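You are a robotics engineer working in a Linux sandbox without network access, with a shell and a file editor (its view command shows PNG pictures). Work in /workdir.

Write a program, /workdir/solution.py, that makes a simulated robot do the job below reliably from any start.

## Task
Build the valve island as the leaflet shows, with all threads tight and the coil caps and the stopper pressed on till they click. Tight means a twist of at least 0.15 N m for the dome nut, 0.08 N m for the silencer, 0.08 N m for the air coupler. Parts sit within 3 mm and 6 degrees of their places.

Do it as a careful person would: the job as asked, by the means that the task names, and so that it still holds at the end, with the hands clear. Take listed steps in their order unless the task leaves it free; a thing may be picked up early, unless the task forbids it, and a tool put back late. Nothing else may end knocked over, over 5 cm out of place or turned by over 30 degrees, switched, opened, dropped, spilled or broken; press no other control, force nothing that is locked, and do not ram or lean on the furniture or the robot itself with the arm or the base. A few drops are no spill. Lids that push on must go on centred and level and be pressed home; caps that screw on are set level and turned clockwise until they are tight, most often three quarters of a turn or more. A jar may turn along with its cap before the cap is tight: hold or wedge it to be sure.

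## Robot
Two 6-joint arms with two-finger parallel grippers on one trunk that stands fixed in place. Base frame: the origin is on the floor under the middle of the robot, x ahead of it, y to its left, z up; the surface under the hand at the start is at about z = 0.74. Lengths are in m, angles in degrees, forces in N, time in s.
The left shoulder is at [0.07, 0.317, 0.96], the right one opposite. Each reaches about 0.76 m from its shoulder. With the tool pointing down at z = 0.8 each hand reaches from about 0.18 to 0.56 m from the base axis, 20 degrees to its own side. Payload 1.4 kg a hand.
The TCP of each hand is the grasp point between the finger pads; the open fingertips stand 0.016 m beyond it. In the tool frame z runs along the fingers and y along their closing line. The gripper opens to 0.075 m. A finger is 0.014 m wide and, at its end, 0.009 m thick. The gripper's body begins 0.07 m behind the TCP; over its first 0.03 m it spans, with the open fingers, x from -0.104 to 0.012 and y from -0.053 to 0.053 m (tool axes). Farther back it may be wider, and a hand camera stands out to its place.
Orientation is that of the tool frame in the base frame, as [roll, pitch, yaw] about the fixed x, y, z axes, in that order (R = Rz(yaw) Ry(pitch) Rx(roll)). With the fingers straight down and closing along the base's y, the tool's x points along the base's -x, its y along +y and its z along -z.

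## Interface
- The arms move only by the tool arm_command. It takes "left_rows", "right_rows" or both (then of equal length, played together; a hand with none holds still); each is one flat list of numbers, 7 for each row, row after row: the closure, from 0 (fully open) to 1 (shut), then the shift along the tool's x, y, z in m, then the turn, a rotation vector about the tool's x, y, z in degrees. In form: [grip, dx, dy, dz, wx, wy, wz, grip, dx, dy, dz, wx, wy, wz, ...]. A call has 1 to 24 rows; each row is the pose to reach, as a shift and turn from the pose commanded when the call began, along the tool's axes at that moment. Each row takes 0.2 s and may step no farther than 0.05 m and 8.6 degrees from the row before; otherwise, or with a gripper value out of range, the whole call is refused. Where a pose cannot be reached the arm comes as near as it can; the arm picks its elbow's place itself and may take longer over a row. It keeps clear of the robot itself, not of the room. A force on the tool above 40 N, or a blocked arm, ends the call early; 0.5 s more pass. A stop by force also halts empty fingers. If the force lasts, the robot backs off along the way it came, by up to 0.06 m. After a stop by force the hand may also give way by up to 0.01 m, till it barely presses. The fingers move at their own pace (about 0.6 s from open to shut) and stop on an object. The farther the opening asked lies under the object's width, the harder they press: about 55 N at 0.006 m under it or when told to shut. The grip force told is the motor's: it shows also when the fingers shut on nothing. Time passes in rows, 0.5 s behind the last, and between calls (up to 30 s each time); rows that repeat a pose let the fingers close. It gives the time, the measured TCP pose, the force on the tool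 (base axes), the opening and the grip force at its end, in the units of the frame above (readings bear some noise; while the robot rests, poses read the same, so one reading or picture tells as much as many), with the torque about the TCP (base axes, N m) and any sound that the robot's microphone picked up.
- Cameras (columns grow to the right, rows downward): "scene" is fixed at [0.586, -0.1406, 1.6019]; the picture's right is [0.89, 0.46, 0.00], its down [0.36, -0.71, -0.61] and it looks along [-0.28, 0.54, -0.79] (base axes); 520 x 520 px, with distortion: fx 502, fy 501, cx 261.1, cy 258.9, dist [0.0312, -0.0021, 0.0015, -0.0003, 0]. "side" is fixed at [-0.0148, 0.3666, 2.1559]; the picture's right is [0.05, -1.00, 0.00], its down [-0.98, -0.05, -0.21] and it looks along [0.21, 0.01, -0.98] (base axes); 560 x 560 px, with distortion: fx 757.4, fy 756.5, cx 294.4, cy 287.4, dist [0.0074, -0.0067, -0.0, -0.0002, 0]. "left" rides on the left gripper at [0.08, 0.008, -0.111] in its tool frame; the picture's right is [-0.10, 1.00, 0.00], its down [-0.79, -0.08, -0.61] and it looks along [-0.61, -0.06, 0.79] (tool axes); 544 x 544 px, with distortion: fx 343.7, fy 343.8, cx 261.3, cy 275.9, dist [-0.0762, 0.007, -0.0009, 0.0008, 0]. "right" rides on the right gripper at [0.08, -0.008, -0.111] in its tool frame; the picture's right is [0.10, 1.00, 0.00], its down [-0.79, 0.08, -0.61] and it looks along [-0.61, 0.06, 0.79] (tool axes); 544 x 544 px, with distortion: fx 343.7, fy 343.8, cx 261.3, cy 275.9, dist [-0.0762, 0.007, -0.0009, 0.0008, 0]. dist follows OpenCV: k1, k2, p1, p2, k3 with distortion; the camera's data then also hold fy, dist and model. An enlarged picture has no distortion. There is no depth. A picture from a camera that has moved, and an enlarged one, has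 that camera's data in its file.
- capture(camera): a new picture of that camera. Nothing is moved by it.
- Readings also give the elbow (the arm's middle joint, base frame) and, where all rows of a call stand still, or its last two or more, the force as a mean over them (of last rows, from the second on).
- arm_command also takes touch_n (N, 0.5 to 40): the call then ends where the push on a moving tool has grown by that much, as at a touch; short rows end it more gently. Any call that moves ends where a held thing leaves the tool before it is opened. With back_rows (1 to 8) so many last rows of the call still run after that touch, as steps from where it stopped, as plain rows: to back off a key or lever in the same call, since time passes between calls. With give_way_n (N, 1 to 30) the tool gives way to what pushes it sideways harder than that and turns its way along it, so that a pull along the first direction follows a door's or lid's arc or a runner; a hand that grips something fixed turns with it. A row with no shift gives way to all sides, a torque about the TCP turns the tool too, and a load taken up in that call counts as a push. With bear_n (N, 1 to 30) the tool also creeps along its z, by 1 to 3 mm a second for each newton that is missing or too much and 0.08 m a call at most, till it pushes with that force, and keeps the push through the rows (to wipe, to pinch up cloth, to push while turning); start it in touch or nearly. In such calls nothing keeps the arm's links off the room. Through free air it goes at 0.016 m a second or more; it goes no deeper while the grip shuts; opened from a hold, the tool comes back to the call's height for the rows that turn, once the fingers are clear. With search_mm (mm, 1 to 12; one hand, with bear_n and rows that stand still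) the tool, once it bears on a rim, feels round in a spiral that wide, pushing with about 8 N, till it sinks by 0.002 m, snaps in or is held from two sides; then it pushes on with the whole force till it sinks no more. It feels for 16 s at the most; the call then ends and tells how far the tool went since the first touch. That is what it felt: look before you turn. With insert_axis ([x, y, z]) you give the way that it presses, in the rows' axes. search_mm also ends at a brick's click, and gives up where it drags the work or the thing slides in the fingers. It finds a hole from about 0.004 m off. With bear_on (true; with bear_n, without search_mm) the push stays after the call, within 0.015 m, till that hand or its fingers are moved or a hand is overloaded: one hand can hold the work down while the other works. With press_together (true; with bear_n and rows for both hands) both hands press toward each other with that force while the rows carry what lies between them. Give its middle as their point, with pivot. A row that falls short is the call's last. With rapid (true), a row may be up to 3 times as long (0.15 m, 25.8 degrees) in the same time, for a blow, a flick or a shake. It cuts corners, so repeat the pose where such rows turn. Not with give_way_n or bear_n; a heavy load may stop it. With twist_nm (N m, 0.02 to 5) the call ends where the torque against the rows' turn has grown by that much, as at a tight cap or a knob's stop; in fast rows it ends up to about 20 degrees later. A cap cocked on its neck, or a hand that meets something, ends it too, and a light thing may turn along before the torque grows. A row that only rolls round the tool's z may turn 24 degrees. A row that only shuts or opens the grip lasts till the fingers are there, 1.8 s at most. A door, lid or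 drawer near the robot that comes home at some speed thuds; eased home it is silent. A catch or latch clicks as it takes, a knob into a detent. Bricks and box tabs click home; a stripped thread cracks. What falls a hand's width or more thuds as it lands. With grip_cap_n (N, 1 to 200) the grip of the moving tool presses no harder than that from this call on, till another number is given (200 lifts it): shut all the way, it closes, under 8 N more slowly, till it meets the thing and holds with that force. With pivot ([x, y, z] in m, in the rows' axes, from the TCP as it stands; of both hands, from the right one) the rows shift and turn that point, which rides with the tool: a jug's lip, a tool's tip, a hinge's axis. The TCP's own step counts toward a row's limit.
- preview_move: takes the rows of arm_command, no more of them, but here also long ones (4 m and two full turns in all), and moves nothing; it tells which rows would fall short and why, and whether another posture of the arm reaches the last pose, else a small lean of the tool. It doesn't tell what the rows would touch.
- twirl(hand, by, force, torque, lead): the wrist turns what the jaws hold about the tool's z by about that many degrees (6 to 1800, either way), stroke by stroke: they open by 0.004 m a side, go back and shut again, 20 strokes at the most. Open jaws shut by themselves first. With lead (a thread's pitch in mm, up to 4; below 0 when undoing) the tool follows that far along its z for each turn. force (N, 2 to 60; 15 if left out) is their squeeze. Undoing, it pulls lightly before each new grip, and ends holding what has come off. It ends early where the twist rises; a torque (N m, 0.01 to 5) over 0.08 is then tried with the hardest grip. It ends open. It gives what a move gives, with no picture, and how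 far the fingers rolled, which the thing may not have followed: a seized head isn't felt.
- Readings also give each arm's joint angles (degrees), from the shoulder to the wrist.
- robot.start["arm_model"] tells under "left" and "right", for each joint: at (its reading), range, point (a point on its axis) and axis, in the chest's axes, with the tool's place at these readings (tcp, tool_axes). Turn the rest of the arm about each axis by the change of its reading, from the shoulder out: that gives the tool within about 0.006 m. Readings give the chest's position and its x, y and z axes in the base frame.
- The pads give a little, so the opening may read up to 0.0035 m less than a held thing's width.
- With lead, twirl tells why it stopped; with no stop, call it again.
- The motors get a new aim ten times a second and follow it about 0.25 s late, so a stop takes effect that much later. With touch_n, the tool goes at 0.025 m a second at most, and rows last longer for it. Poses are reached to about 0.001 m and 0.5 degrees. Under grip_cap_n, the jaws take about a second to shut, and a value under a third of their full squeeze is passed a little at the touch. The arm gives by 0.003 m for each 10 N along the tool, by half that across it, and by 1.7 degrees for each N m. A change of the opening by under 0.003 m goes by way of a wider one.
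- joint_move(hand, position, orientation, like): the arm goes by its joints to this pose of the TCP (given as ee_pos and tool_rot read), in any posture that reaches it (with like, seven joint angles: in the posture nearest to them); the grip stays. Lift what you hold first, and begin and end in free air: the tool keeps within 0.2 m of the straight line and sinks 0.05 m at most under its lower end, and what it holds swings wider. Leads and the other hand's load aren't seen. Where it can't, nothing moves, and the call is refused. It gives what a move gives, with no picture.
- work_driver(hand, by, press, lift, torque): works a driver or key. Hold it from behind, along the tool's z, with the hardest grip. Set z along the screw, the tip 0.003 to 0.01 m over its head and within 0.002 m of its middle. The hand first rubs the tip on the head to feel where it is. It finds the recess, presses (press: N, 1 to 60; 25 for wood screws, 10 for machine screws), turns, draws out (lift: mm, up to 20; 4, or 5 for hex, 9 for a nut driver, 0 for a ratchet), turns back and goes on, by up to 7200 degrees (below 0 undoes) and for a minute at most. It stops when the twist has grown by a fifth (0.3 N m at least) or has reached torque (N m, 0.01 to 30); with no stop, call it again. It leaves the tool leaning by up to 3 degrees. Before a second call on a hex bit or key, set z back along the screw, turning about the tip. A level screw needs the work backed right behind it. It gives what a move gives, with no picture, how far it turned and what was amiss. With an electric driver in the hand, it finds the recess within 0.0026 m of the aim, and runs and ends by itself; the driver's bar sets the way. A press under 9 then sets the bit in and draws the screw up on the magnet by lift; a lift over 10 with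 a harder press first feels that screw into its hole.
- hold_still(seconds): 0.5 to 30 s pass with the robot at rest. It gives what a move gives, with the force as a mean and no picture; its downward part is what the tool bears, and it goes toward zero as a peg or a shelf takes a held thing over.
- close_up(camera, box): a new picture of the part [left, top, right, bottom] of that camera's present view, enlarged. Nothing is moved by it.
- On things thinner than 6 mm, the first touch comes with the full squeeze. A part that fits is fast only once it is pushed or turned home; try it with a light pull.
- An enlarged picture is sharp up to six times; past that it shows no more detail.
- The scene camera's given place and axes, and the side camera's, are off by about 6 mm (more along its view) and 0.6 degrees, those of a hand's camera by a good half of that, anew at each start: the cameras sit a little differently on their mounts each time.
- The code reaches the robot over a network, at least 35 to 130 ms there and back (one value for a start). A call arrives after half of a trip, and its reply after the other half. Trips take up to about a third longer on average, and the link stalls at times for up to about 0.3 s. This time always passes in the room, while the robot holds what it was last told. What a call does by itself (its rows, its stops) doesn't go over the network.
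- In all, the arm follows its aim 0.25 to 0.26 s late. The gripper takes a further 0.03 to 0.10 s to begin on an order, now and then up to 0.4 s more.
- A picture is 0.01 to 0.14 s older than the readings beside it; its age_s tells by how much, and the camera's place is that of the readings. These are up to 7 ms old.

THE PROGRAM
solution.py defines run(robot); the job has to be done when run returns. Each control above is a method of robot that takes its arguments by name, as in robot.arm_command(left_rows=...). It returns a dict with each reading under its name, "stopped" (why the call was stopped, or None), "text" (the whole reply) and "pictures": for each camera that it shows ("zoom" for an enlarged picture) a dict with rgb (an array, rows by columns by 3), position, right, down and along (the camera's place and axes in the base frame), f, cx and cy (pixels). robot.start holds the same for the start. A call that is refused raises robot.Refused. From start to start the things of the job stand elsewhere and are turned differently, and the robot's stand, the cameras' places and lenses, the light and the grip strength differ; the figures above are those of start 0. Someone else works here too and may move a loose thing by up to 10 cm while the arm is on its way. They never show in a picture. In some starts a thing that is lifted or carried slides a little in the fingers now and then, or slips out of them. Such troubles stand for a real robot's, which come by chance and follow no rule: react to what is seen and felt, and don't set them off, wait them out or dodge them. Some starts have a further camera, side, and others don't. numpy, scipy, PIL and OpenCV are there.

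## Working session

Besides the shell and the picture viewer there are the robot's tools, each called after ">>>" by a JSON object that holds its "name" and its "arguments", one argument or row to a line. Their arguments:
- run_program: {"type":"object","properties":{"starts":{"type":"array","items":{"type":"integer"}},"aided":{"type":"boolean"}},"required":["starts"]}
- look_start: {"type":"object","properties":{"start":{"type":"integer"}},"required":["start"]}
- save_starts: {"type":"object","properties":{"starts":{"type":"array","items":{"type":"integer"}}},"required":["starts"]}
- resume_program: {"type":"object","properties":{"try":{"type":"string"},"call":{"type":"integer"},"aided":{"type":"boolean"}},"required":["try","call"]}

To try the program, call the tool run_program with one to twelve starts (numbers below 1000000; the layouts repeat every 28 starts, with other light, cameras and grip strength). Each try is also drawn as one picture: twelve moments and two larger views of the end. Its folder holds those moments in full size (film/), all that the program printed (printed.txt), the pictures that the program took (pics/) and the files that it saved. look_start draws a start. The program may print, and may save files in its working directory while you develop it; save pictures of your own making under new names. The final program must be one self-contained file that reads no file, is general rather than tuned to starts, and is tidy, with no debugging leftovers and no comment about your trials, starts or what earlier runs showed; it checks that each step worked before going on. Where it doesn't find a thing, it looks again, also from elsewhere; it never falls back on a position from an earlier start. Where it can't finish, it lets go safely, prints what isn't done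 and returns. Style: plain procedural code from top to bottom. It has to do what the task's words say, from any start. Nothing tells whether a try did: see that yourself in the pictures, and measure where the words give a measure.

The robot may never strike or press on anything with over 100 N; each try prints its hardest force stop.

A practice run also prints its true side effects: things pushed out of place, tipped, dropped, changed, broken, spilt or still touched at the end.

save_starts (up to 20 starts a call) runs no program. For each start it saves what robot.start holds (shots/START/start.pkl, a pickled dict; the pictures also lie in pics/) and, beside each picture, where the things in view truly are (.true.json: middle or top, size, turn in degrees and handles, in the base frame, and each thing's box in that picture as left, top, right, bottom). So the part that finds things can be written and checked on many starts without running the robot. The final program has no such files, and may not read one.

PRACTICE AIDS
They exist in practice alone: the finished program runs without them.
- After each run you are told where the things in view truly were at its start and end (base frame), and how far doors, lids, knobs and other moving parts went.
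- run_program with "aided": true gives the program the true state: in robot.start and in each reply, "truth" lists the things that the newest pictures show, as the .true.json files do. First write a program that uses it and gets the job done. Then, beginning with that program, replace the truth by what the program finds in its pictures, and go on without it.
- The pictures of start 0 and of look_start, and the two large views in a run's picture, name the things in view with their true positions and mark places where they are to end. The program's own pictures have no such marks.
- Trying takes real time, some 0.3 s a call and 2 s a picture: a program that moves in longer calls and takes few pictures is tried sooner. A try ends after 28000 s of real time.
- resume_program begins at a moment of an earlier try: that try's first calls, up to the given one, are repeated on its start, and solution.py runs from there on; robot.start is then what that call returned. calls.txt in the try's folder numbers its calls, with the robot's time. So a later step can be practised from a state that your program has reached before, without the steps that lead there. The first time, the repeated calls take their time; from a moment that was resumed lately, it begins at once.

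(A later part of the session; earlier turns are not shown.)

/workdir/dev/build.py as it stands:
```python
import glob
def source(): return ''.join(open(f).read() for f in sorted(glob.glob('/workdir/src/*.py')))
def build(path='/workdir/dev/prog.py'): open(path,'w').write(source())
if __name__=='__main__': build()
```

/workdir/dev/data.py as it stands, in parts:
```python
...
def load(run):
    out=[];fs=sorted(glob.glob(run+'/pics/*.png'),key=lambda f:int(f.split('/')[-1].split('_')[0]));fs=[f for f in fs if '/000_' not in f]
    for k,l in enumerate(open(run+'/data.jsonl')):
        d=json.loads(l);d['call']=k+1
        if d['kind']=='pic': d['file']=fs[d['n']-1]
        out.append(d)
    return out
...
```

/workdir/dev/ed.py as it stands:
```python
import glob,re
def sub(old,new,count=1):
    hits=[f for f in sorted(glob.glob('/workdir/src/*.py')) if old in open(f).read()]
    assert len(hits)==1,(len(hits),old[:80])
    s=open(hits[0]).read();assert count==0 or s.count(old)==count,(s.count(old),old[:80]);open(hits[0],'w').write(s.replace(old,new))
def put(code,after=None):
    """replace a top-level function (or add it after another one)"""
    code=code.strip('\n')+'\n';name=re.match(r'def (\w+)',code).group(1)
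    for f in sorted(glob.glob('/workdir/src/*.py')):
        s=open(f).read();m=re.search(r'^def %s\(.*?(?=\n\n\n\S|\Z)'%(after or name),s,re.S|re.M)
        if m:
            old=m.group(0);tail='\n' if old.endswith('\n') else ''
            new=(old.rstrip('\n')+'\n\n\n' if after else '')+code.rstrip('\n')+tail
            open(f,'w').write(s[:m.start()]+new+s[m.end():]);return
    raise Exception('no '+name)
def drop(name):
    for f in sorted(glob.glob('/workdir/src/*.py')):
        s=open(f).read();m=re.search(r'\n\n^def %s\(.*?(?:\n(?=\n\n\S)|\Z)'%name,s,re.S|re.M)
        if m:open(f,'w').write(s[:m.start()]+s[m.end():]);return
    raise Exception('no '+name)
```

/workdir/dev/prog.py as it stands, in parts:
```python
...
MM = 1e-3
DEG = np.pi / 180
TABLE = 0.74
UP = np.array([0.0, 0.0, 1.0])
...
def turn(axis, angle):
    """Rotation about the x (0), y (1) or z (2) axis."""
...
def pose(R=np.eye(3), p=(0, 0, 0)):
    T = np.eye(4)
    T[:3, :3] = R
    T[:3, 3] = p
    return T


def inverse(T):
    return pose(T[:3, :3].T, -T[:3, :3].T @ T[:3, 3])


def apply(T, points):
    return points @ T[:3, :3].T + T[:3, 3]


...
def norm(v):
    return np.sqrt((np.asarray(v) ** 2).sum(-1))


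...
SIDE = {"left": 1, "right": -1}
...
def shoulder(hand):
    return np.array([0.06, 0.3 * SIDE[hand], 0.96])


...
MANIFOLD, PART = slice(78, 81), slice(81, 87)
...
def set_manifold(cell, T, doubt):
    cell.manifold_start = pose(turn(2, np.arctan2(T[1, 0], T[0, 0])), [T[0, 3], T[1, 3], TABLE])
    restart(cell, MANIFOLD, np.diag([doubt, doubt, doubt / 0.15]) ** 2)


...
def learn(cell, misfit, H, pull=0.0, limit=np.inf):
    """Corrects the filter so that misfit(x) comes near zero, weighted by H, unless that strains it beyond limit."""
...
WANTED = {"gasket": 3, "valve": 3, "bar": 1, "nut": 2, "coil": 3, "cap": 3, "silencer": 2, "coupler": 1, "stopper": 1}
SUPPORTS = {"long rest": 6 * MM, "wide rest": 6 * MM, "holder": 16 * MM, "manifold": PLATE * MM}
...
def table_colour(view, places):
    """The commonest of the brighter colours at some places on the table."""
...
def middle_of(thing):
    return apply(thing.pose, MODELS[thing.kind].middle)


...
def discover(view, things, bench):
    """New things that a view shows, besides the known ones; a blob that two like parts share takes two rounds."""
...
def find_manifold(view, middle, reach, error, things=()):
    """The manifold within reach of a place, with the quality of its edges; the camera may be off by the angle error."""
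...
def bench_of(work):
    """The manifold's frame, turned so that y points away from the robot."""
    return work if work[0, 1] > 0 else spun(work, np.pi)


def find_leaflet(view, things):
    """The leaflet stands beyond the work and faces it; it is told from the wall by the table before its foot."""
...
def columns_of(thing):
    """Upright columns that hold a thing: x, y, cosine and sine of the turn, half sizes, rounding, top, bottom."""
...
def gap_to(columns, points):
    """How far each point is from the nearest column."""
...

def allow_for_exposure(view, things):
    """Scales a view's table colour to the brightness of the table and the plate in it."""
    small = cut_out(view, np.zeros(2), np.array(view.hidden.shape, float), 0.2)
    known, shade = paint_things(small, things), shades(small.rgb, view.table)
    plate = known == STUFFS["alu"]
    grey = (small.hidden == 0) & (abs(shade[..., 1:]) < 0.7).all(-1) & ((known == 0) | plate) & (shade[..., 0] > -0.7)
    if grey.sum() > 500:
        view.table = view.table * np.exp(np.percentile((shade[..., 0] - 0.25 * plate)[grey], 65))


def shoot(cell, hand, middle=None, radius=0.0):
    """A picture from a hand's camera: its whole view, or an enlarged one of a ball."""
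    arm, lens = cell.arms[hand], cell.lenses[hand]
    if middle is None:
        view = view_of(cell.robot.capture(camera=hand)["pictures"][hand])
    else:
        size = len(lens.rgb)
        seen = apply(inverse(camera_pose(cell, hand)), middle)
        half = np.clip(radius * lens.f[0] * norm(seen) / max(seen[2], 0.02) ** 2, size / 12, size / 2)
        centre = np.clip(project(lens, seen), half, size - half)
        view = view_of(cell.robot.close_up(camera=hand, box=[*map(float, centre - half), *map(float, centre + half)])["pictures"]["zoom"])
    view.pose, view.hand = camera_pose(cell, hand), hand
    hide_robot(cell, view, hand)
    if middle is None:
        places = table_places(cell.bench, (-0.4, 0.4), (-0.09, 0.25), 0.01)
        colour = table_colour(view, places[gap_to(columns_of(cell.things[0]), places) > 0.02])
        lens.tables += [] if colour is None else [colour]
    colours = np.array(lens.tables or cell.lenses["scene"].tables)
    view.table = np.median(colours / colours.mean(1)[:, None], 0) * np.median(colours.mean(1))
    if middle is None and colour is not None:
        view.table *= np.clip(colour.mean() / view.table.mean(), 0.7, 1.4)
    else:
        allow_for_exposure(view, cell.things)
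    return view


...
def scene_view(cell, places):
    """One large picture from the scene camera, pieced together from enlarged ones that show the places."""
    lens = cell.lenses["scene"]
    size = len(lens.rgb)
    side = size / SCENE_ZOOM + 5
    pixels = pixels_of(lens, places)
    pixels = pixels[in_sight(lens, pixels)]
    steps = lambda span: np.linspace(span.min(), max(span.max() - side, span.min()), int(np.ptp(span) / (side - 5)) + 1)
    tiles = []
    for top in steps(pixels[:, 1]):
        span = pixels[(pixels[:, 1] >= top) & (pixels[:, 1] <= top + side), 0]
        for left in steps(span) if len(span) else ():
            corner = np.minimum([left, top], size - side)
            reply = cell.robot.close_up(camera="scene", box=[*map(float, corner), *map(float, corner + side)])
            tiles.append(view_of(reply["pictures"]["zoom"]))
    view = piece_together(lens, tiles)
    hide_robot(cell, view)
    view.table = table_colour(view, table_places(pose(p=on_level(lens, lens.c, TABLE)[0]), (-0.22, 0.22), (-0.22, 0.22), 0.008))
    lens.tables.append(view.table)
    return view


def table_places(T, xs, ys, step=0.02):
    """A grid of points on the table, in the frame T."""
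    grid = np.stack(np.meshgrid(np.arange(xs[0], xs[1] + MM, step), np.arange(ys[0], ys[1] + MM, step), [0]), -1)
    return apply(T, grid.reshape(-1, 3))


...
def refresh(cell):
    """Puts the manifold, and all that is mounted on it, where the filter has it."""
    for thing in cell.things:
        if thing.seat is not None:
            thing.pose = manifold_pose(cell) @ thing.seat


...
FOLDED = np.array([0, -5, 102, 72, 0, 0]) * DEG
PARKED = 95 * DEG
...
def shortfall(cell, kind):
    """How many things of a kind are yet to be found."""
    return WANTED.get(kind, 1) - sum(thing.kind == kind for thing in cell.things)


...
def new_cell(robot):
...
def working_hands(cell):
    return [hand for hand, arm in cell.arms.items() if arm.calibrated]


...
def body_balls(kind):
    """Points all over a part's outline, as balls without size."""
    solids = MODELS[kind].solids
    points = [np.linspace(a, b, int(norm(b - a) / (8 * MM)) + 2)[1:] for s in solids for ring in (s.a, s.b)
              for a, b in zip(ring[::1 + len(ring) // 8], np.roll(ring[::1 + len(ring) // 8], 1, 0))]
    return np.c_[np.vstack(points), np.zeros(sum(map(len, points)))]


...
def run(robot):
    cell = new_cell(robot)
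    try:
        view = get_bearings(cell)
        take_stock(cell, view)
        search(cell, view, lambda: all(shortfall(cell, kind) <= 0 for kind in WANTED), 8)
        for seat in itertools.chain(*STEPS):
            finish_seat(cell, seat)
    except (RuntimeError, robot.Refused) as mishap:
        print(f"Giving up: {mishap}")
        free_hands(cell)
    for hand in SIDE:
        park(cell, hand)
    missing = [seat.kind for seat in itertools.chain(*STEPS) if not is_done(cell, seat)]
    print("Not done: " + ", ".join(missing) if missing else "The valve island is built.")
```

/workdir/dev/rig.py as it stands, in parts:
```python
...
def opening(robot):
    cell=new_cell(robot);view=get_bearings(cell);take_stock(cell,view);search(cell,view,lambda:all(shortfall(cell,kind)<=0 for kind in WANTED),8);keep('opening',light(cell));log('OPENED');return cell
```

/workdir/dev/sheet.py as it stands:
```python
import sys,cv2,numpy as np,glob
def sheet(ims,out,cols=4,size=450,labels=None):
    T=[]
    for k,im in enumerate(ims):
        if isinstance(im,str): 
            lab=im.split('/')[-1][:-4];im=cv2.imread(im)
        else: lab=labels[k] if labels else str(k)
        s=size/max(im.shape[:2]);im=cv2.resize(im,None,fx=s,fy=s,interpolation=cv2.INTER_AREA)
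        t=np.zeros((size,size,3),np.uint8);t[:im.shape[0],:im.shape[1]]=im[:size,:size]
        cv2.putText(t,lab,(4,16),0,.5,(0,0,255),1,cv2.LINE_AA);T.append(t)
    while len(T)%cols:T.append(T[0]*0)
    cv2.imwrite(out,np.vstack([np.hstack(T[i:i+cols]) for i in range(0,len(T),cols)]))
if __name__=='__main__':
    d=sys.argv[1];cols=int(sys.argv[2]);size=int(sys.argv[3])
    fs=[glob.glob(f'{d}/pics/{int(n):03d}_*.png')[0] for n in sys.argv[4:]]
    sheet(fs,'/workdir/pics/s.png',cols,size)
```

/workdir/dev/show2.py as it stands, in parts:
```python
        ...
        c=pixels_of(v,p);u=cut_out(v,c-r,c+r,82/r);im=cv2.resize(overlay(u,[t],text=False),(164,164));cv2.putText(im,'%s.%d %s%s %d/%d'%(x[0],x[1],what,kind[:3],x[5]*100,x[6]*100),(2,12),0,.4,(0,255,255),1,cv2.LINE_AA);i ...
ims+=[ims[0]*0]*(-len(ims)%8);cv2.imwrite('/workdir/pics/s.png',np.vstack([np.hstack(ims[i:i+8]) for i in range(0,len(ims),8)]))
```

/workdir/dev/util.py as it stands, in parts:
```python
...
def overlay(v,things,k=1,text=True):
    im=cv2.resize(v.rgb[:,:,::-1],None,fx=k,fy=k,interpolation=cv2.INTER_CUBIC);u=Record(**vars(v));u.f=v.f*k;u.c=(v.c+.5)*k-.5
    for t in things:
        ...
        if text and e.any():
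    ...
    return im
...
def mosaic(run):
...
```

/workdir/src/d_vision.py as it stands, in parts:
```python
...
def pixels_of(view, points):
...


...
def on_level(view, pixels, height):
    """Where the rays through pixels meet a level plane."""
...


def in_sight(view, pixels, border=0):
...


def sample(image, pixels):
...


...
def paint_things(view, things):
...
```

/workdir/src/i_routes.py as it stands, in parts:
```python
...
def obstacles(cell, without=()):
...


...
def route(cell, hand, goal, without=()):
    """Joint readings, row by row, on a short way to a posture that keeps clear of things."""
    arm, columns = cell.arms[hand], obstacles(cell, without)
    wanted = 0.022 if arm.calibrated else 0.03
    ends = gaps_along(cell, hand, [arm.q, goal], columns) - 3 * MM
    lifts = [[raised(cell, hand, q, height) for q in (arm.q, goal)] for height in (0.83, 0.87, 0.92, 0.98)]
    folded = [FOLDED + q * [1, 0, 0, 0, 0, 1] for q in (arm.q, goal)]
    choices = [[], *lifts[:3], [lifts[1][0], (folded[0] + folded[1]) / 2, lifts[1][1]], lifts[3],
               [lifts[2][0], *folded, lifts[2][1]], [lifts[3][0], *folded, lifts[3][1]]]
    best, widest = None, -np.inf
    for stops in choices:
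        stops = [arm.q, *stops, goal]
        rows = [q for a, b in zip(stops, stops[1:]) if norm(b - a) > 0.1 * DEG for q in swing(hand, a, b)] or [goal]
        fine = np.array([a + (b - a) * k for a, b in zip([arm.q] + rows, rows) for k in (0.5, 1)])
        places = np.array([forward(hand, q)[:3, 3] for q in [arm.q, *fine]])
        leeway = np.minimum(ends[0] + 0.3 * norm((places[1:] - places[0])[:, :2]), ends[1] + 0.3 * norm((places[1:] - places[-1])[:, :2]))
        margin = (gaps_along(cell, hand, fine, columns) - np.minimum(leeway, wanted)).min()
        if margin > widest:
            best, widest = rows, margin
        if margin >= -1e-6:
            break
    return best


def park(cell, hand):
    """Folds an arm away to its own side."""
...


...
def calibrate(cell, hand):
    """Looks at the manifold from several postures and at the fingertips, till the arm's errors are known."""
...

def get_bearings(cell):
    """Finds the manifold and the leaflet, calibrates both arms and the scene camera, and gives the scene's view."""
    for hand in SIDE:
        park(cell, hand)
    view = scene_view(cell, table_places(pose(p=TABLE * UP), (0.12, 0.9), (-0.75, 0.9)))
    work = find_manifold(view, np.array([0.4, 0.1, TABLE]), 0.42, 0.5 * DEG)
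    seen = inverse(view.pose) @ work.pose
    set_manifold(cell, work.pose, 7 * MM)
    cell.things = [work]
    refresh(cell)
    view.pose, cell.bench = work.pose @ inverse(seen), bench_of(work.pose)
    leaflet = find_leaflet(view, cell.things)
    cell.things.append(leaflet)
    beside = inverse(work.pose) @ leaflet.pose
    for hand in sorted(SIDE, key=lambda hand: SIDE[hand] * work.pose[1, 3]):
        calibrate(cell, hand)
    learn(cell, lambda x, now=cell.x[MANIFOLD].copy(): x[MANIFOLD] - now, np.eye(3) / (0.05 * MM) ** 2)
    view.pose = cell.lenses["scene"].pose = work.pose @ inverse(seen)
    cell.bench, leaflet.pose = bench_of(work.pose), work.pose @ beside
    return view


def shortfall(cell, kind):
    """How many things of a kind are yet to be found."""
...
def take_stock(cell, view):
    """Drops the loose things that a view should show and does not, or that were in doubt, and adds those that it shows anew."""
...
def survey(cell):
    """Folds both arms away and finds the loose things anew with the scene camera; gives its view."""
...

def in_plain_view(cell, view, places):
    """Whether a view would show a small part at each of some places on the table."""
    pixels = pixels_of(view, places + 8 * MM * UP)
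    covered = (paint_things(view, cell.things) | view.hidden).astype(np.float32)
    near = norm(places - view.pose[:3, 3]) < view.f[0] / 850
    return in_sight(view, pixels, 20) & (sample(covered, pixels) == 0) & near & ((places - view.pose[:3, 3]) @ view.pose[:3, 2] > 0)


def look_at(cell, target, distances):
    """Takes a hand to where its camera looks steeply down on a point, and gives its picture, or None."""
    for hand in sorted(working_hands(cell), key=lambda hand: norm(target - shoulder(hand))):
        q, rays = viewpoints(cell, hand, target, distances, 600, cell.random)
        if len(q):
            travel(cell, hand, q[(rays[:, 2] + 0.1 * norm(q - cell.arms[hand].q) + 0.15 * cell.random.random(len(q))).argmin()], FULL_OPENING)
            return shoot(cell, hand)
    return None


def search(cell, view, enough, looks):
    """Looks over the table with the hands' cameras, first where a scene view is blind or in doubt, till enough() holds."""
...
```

```bash
cd /workdir; cat > dev/t.py <<'E'
from ed import *
put('''
def in_plain_view(cell, view, places):
    """Whether a view would show a small part at each of some places on the table."""
    pixels = pixels_of(view, places + 8 * MM * UP)
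    covered = sample((paint_things(view, cell.things) | view.hidden).astype(np.float32), pixels[None])[0] > 0
    near = norm(places - view.pose[:3, 3]) < view.f[0] / 850
    return in_sight(view, pixels, 20) & ~covered & near & ((places - view.pose[:3, 3]) @ view.pose[:3, 2] > 0)
''')
put('''
def bench_colour(cell, view):
    """The table's colour in a view, from the places round the manifold, or None."""
    places = table_places(cell.bench, (-0.4, 0.4), (-0.09, 0.25), 0.01)
    return table_colour(view, places[gap_to(obstacles(cell, cell.things[1:]), places) > 0.02])
''','allow_for_exposure')
sub('''    if middle is None:
        places = table_places(cell.bench, (-0.4, 0.4), (-0.09, 0.25), 0.01)
        colour = table_colour(view, places[gap_to(columns_of(cell.things[0]), places) > 0.02])
        lens.tables += [] if colour is None else [colour]
''','''    colour = bench_colour(cell, view) if middle is None else None
    lens.tables += [] if colour is None else [colour]
''')
sub("    if middle is None and colour is not None:\n        view.table *=","    if colour is not None:\n        view.table *=")
sub('''    view.table = table_colour(view, table_places(pose(p=on_level(lens, lens.c, TABLE)[0]), (-0.22, 0.22), (-0.22, 0.22), 0.008))
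''','''    view.table = bench_colour(cell, view)
''')
put('''
def spot_manifold(cell):
    """Seeks the manifold with the scene camera, then with the hands' cameras; gives the scene's view and its pose in that."""
    for attempt, y in enumerate((0.1, -0.15, 0.35) * 2):
        cell.bench = pose(turn(2, -np.pi / 2), [0.55, y, TABLE])
        if attempt < 3:
            view = scene = scene_view(cell, table_places(pose(p=TABLE * UP), (0.12, 0.9), (-0.75, 0.9)))
        else:
            view = look_at(cell, np.array([0.42, y, TABLE]), (0.42, 0.5))
        work = view and find_manifold(view, np.array([0.4, 0.1, TABLE]), 0.42, (3 if view.hand else 0.5) * DEG)
        if work:
            set_manifold(cell, work.pose, (25 if view.hand else 7) * MM)
            cell.things, seen = [work], inverse(scene.pose) @ work.pose
            refresh(cell)
            return scene, None if view.hand else seen
    raise RuntimeError("the manifold is not to be found")
''','calibrate')
put('''
def get_bearings(cell):
    """Finds the manifold and the leaflet, and calibrates both arms and the scene camera."""
    for hand in SIDE:
        park(cell, hand)
    view, seen = spot_manifold(cell)

    def place_bench():
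        work = cell.things[0]
        if seen is not None:
            view.pose = cell.lenses["scene"].pose = work.pose @ inverse(seen)
        cell.bench = bench_of(work.pose)
        view.table = bench_colour(cell, view)
        cell.things = [work, find_leaflet(view, [work])]

    place_bench()
    for hand in sorted(SIDE, key=lambda hand: SIDE[hand] * cell.bench[1, 3]):
        calibrate(cell, hand)
    if not working_hands(cell):
        raise RuntimeError("neither hand's camera finds the manifold")
    learn(cell, lambda x, now=cell.x[MANIFOLD].copy(): x[MANIFOLD] - now, np.eye(3) / (0.05 * MM) ** 2)
    place_bench()
''')
sub("    for hand in sorted(working_hands(cell), key=lambda hand: norm(target - shoulder(hand))):\n        q, rays","    for hand in sorted(working_hands(cell) or SIDE, key=lambda hand: norm(target - shoulder(hand))):\n        q, rays")
sub('''        view = get_bearings(cell)
        take_stock(cell, view)
        search(cell, view, lambda''','''        get_bearings(cell)
        search(cell, survey(cell), lambda''')
E
python dev/t.py; sed -i 's/view=get_bearings(cell);take_stock(cell,view);search(cell,view,/get_bearings(cell);search(cell,survey(cell),/' dev/rig.py; cat dev/plan1.py; ls runs/*/stock01.pkl | tr '\n' ' '; grep -n "^def in_sight" -A6 src/d_vision.py; sed -n '/^def obstacles/,/^$/p' src/i_routes.py
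```

```text
from util import *
def fake_cell(k):
    st=pickle.load(open(f'/workdir/shots/{k}/start.pkl','rb'));cell=new_cell(Record(start=st))
    tr=truth(k);tr[0].seat=np.eye(4);cell.things=tr;set_manifold(cell,tr[0].pose,1*MM);cell.bench=bench_of(tr[0].pose)
    cell.things.append(Record(kind='leaflet',pose=cell.bench@pose(p=[0,.3,0]),seat=None))
    for h,a in cell.arms.items():a.calibrated=True;a.q=FOLDED.copy()
    return cell
def one(k):
    cell=fake_cell(k);s='';t0=time.time();M=cell.things[0].pose;n=0
    for st in STEPS:
        for seat in st:
            c=[t for t in cell.things if t.kind==seat.kind and t.seat is None]
            if not c:
                t=Record(kind=seat.kind,pose=M@seat.pose,seat=seat.pose);c=min(seating_costs(cell,h,seat,obstacles(cell))[0].min() for h in SIDE);cell.things.append(t)
                if c>3:s+=' (%s%.0f)'%(seat.kind[:2],c)
                continue
            for i in range(3):
                p=plan_move(cell,c,seat)
                if p is None:t=c[0];s+=' %s--(%.2f,%.2f)'%(seat.kind[:2],*t.pose[:2,3]);break
                t=p.thing
                if p.cost>(8 if p.spot is None else 16):s+=' %s%s%s%.0f'%(seat.kind[:2],'' if p.spot is None else '>',p.hand[0].upper(),p.cost)
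                if p.spot is None:break
                t.pose=p.spot;n+=1
            t.seat=seat.pose;t.pose=M@seat.pose
    return '%d %d relays %.0fs'%(k,n,time.time()-t0)+s
if __name__=='__main__':
    from multiprocessing import Pool
    for r in Pool(2).imap(one,[int(a) for a in sys.argv[1:]] or range(28)):print(r,flush=True)
runs/025_start1/stock01.pkl runs/025_start24/stock01.pkl runs/025_start3/stock01.pkl runs/025_start7/stock01.pkl runs/026_start1/stock01.pkl runs/026_start16/stock01.pkl runs/026_start24/stock01.pkl runs/026_start7/stock01.pkl runs/027_start11/stock01.pkl runs/027_start13/stock01.pkl runs/027_start15/stock01.pkl runs/027_start19/stock01.pkl runs/027_start2/stock01.pkl runs/027_start20/stock01.pkl runs/027_start22/stock01.pkl runs/027_start23/stock01.pkl runs/027_start25/stock01.pkl runs/027_start26/stock01.pkl runs/027_start6/stock01.pkl 79:def in_sight(view, pixels, border=0):
80-    rows, columns = view.hidden.shape
81-    inside = (pixels >= border).all(-1) & (pixels < [columns - 1 - border, rows - 1 - border]).all(-1)
82-    x, y = np.clip(pixels[..., 0], 0, columns - 1), np.clip(pixels[..., 1], 0, rows - 1)
83-    return inside & (view.hidden[y.astype(int), x.astype(int)] == 0)
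84-
85-
def obstacles(cell, without=()):
    return np.vstack([FIXED_COLUMNS] + [columns_of(t) for t in cell.things if all(t is not other for other in without)])
```

```bash
cd /workdir; mkdir -p dev/inv; cat > dev/inv.py <<'E'
from util import *
def runs():
    out={}
    for d in sorted(glob.glob('/workdir/runs/0[12]*_start*')):
        if len(glob.glob(d+'/pics/*zoom*.png'))>4 and os.path.exists(d+'/pics/000_scene.png') and int(d.split('/')[-1][:3])>=10 and not 'resum' in open(d+'/calls.txt').read():out.setdefault(int(d.split('start')[-1])%28,[]).append(os.path.basename(d))
    return out
def one(a):
    k,rs=a
    for r in rs[::-1]:
        try:v=mosaic(r);break
        except Exception as e:v=None
    if v is None:return '%d none'%k
    st=pickle.load(open(f'/workdir/shots/{k}/start.pkl','rb'));cell=new_cell(Record(start=st))
    for h,a in cell.arms.items():a.calibrated=True;a.q=FOLDED+[SIDE[h]*PARKED,0,0,0,0,0]
    old=v.table;n=[0]
    def sv(cell,places):n[0]+=1;v.table=bench_colour(cell,v);return v
    prog.scene_view=sv;prog.calibrate=lambda *a:0;t0=time.time()
    get_bearings(cell);take_stock(cell,v);asked=[]
    prog.look_at=lambda c,t,d:asked.append(t)
    search(cell,v,lambda:False,3)
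    cell.robot=None;cell.lenses=None;cell.work=None;pickle.dump(cell,open(f'/workdir/dev/inv/{k}.pkl','wb'))
    return '%d %s tries %d q %.2f %s %s n %d miss %s %.0fs'%(k,r,n[0],cell.things[0].quality,old,v.table,len(cell.things),{x:shortfall(cell,x) for x in list(WANTED)+['holder','driver','long rest','wide rest'] if shortfall(cell,x)},time.time()-t0)
if __name__=='__main__':
    from multiprocessing import Pool
    R=runs();print(sorted(R))
    for r in Pool(2).imap(one,[(k,R[k]) for k in sorted(R) if len(sys.argv)<2 or str(k) in sys.argv[1:]]):print(r,flush=True)
E
OMP_NUM_THREADS=1 python dev/inv.py
```

```text
[0, 1, 2, 3, 4, 5, 6, 7, 8, 9, 10, 11, 12, 13, 14, 15, 16, 17, 18, 19, 20, 21, 22, 23, 24, 25, 26, 27]
0 011_start0 tries 1 q 0.75 [150. 151. 144.] [157. 159. 152.] n 24 miss {'long rest': 1} 8s
1 026_start1 tries 1 q 0.79 [141. 149. 146.] [143. 152. 148.] n 25 miss {} 8s
2 027_start2 tries 1 q 0.74 [135. 140. 139.] [139. 145. 144.] n 26 miss {'bar': -1} 8s
3 025_start3 tries 1 q 0.79 [129. 134. 131.] [136. 141. 138.] n 25 miss {} 6s
4 011_start4 tries 1 q 0.76 [142. 148. 153.] [144. 151. 156.] n 25 miss {'gasket': -1, 'long rest': 1} 7s
5 011_start5 tries 1 q 0.70 [117. 135. 152.] [120. 139. 156.] n 25 miss {} 7s
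6 027_start6 tries 1 q 0.71 [140. 146. 147.] [144. 150. 151.] n 24 miss {'coil': 1} 7s
7 026_start7 tries 1 q 0.76 [142. 139. 134.] [147. 144. 139.] n 24 miss {'long rest': 1} 8s
8 011_start8 tries 1 q 0.80 [117. 118. 115.] [120. 121. 118.] n 26 miss {'bar': -1} 8s
9 010_start9 tries 1 q 0.76 [147. 156. 154.] [149. 159. 157.] n 25 miss {} 7s
10 011_start10 tries 1 q 0.76 [118. 126. 129.] [119. 128. 131.] n 25 miss {} 7s
11 027_start11 tries 1 q 0.77 [108. 115. 118.] [110. 118. 121.] n 25 miss {} 7s
12 011_start12 tries 1 q 0.68 [153. 156. 150.] [139. 142. 136.] n 23 miss {'gasket': 1, 'driver': 1} 8s
13 027_start13 tries 1 q 0.68 [123. 123. 123.] [127. 128. 127.] n 24 miss {'driver': 1} 8s
14 027_start14 tries 1 q 0.75 [175. 172. 170.] [141. 150. 149.] n 25 miss {} 7s
15 027_start15 tries 1 q 0.78 [119. 138. 145.] [122. 142. 149.] n 25 miss {} 8s
16 026_start16 tries 1 q 0.80 [161. 158. 149.] [167. 164. 155.] n 25 miss {} 7s
17 011_start17 tries 1 q 0.77 [118. 127. 125.] [126. 135. 133.] n 25 miss {} 7s
18 011_start18 tries 1 q 0.71 [121. 130. 134.] [123. 132. 136.] n 22 miss {'nut': 1, 'coil': 1, 'cap': 1} 7s
19 027_start19 tries 1 q 0.67 [116. 127. 139.] [119. 131. 142.] n 26 miss {'bar': -1} 9s
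20 027_start20 tries 1 q 0.72 [104. 111. 113.] [115. 123. 125.] n 25 miss {} 7s
21 011_start21 tries 1 q 0.76 [141. 142. 140.] [141. 142. 140.] n 25 miss {} 8s
22 027_start22 tries 1 q 0.77 [136. 142. 142.] [138. 145. 144.] n 25 miss {} 7s
23 027_start23 tries 1 q 0.76 [146. 151. 156.] [147. 153. 158.] n 24 miss {'bar': 1} 7s
24 026_start24 tries 1 q 0.76 [125. 126. 129.] [128. 129. 132.] n 26 miss {'bar': -1} 8s
25 027_start25 tries 1 q 0.79 [160. 162. 161.] [167. 169. 168.] n 24 miss {'valve': 1} 7s
26 027_start26 tries 1 q 0.78 [153. 156. 154.] [155. 158. 155.] n 25 miss {} 7s
27 011_start27 tries 1 q 0.79 [134. 137. 138.] [135. 139. 140.] n 26 miss {'bar': -1} 7s
```

```bash
cd /workdir; cat > dev/t.py <<'E'
from util import *
ims=[]
for k,r in [(2,'027_start2'),(8,'011_start8'),(19,'027_start19'),(24,'026_start24'),(27,'011_start27'),(23,'027_start23'),(25,'027_start25'),(13,'027_start13'),(12,'011_start12')]:
    c=pickle.load(open(f'dev/inv/{k}.pkl','rb'));v=mosaic(r)
    print(k,[(t.kind,t.pose[:3,3].round(2).tolist(),round(t.edges,2),round(t.rating.fit,2),round(t.rating.seen,2)) for t in c.things if t.kind=='bar'])
    im=overlay(v,[t for t in c.things if t.kind!='leaflet'],1,False);p=pixels_of(v,np.array([middle_of(t) for t in c.things if t.kind!='leaflet']));lo=np.maximum(p.min(0)-130,0).astype(int);hi=(p.max(0)+130).astype(int)
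    im=im[lo[1]:hi[1],lo[0]:hi[0]];s=620/max(im.shape[:2]);im=cv2.resize(im,None,fx=s,fy=s,interpolation=cv2.INTER_AREA);o=np.zeros((620,620,3),np.uint8);o[:im.shape[0],:im.shape[1]]=im;cv2.putText(o,str(k),(5,25),0,1,(0,255,255),2);ims.append(o)
cv2.imwrite('pics/s.png',np.vstack([np.hstack(ims[i:i+3]) for i in (0,3,6)]))
E
OMP_NUM_THREADS=1 python dev/t.py
```

```text
2 [('bar', [0.39, 0.15, 0.74], np.float64(0.78), np.float64(0.93), np.float64(1.0)), ('bar', [0.48, 0.28, 0.75], np.float64(0.8), np.float64(0.85), np.float64(0.96))]
8 [('bar', [0.53, -0.27, 0.74], np.float64(0.65), np.float64(0.84), np.float64(0.99)), ('bar', [0.62, -0.23, 0.75], np.float64(0.74), np.float64(0.89), np.float64(0.95))]
19 [('bar', [0.73, -0.13, 0.74], np.float64(0.86), np.float64(0.9), np.float64(1.0)), ('bar', [0.67, -0.08, 0.75], np.float64(0.85), np.float64(0.9), np.float64(0.88))]
24 [('bar', [0.31, 0.65, 0.74], np.float64(0.75), np.float64(0.82), np.float64(0.97)), ('bar', [0.56, 0.33, 0.75], np.float64(0.73), np.float64(0.92), np.float64(0.89))]
27 [('bar', [0.41, 0.69, 0.75], np.float64(0.71), np.float64(0.87), np.float64(0.96)), ('bar', [0.4, 0.41, 0.75], np.float64(0.61), np.float64(0.87), np.float64(0.84))]
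23 []
25 [('bar', [0.67, 0.16, 0.74], np.float64(0.82), np.float64(0.9), np.float64(1.0))]
13 [('bar', [0.56, 0.08, 0.74], np.float64(0.84), np.float64(0.94), np.float64(0.92))]
12 [('bar', [0.45, -0.13, 0.74], np.float64(0.65), np.float64(0.78), np.float64(0.96))]
```

View /workdir/pics/s.png

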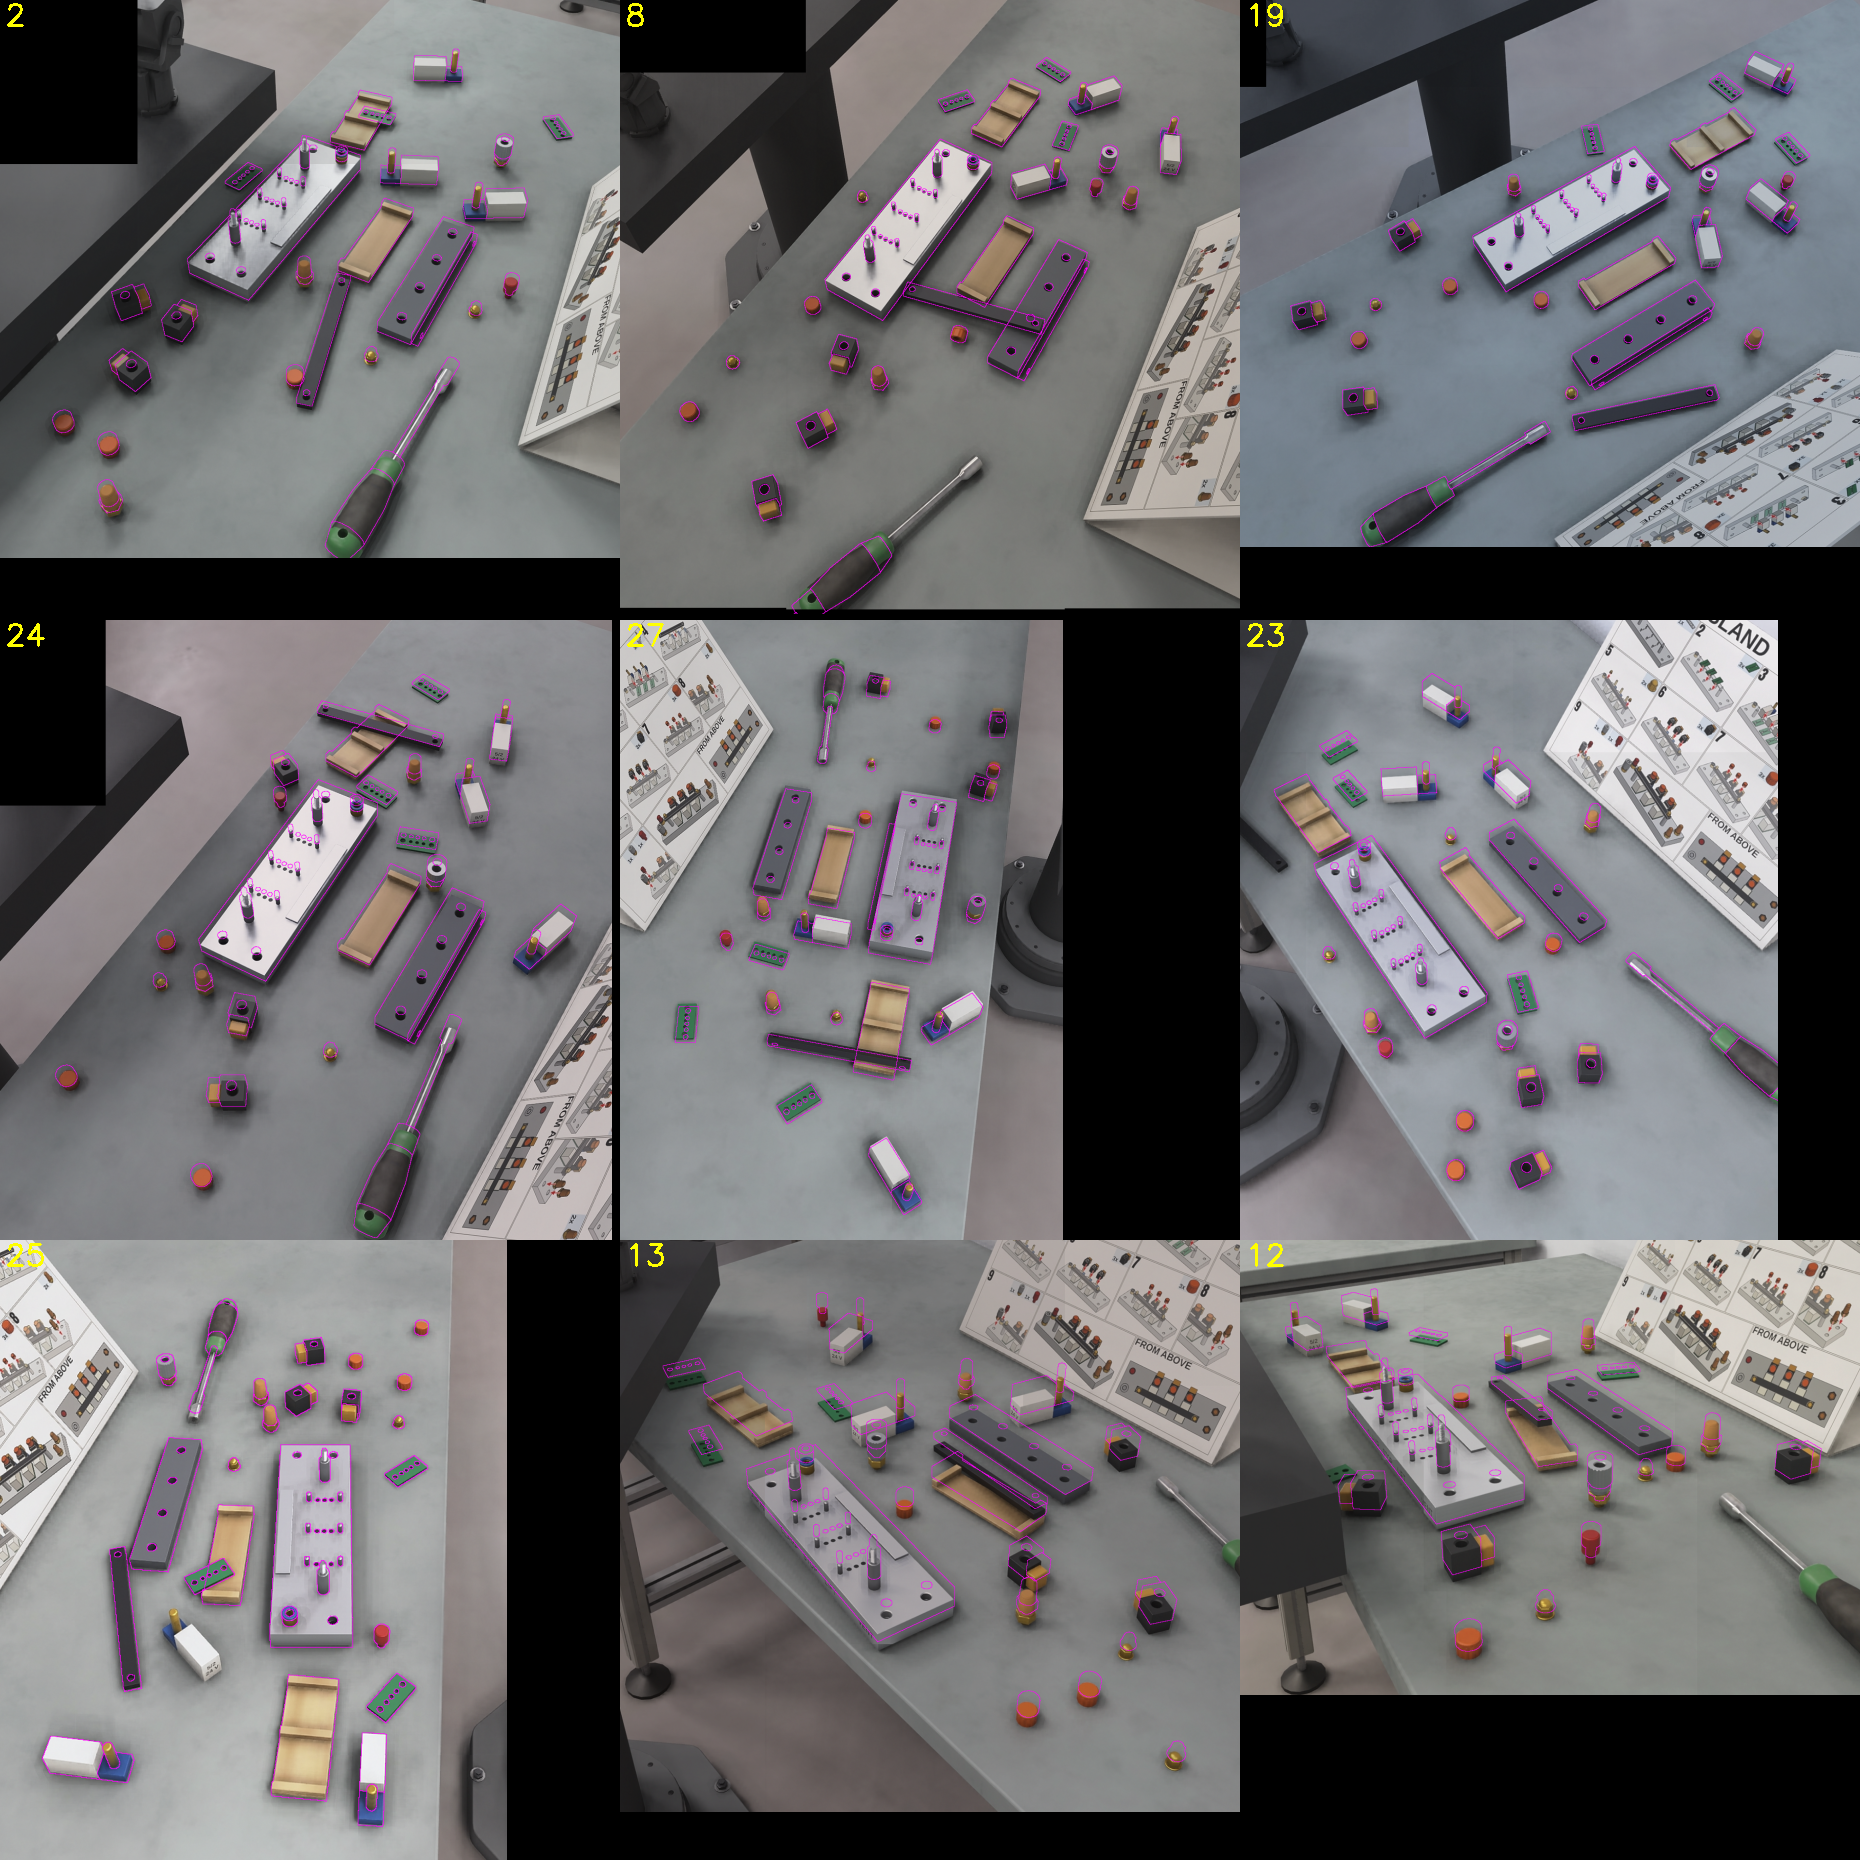

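```bash
cd /workdir; cat > dev/t.py <<'E'
from util import *
ims=[]
for k in range(28):
    c=pickle.load(open(f'dev/inv/{k}.pkl','rb'));cols=np.vstack([columns_of(t) for t in c.things if t.kind in SUPPORTS]);s=[]
    for t in c.things:
        if t.kind in WANTED:
            p=apply(t.pose,body_balls(t.kind)[:,:3]);cc=cols.copy();cc[:,7]-=5*MM;sh=(gap_to(cc,p)<1*MM).mean()
            if sh>0.02:s.append('%s %.2f'%(t.kind,sh))
    if s:print(k,s,end='; ')
for k,r in [(0,'011_start0'),(4,'011_start4'),(7,'026_start7'),(18,'011_start18'),(6,'027_start6'),(20,'027_start20')]:
    c=pickle.load(open(f'dev/inv/{k}.pkl','rb'));v=mosaic(r);v.table=bench_colour(c,v);w=find_manifold(v,c.things[0].pose[:3,3],.03,.5*DEG);v.pose=c.things[0].pose@inverse(w.pose)@v.pose
    im=overlay(v,[t for t in c.things if t.kind!='leaflet'],1,False);p=pixels_of(v,np.array([middle_of(t) for t in c.things if t.kind!='leaflet']));lo=np.maximum(p.min(0)-90,0).astype(int);hi=(p.max(0)+90).astype(int)
    im=im[lo[1]:hi[1],lo[0]:hi[0]];s=620/max(im.shape[:2]);im=cv2.resize(im,None,fx=s,fy=s,interpolation=cv2.INTER_AREA);o=np.zeros((620,620,3),np.uint8);o[:im.shape[0],:im.shape[1]]=im;cv2.putText(o,str(k),(5,25),0,1,(0,255,255),2);ims.append(o)
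cv2.imwrite('pics/s.png',np.vstack([np.hstack(ims[i:i+3]) for i in (0,3)]))
c=pickle.load(open(f'dev/inv/25.pkl','rb'));v=mosaic('027_start25');v.table=bench_colour(c,v);w=find_manifold(v,c.things[0].pose[:3,3],.03,.5*DEG);v.pose=c.things[0].pose@inverse(w.pose)@v.pose
oe=prog.explain_blob
def eb(view,kind,stuff,pixel,things):
    r=oe(view,kind,stuff,pixel,things)
    if kind=='valve':print(stuff,pixel,r and (r.pose[:3,3],r.edges,r.rating))
    return r
prog.explain_blob=eb;print();discover(v,c.things,c.bench)
E
OMP_NUM_THREADS=1 python dev/t.py; sed -n '/^def judge/,/^$/p;/^def evidence_near/,/^$/p' src/d_vision.py
```

```text
2 ['gasket 0.11', 'bar 0.27']; 4 ['gasket 0.57', 'gasket 0.25']; 5 ['bar 0.21']; 7 ['gasket 0.05']; 8 ['bar 0.22', 'bar 0.27']; 13 ['bar 0.03']; 17 ['gasket 0.02', 'bar 0.03']; 18 ['silencer 0.14', 'bar 0.18']; 19 ['bar 0.27']; 21 ['gasket 0.05', 'bar 0.27']; 24 ['bar 0.13', 'bar 0.27']; 27 ['bar 0.12', 'bar 0.50']; 
blue [ 546.55 1006.  ] None
blue [ 526.12 1020.9 ] None
brass [534.11 999.03] None
brass [706.5  988.14] None
def evidence_near(view, shape, middle, reach, others, extra=0.0):
    """A patch round a place, with each pixel's vote for each stuff as against what is known to be there."""
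    at = apply(inverse(view.pose), middle)
    per_metre = view.f[0] * norm(at) / max(at[2], 0.02) ** 2
    scale = min(1.5, np.clip(shape.radius / (1.3 * MM), 17, 60) / (shape.radius * per_metre))
    half = (1.15 * shape.radius + reach + extra) * per_metre + 5 / scale
    centre, size = project(view, at), np.array(view.hidden.shape[::-1])
    slack = reach * per_metre + 5 / scale
    patch = cut_out(view, np.clip(centre - half, -slack, size), np.clip(centre + half, 0, size + slack), scale)
    codes = colour_codes(patch.rgb, patch.table)
    known = paint_things(patch, others)
    plain = np.maximum(LOG_FITS[STUFFS["table"], codes], LOG_FITS[STUFFS["floor"], codes] - 1)
    votes = LOG_FITS[:, codes] - np.where(known > 0, np.maximum(LOG_FITS[known, codes], plain), plain) - 0.6
    votes = np.where(known > 0, np.maximum(votes, -1.0), votes)
    votes[:, patch.hidden > 0] = -0.1
    patch.votes, patch.codes, patch.known, patch.per_metre = votes.astype(np.float32), codes, known, per_metre * scale
    return patch

def judge(patch, shape, T):
    """How much of a model is in plain view, how well its colours fit, and how far they spill past its outline.
```

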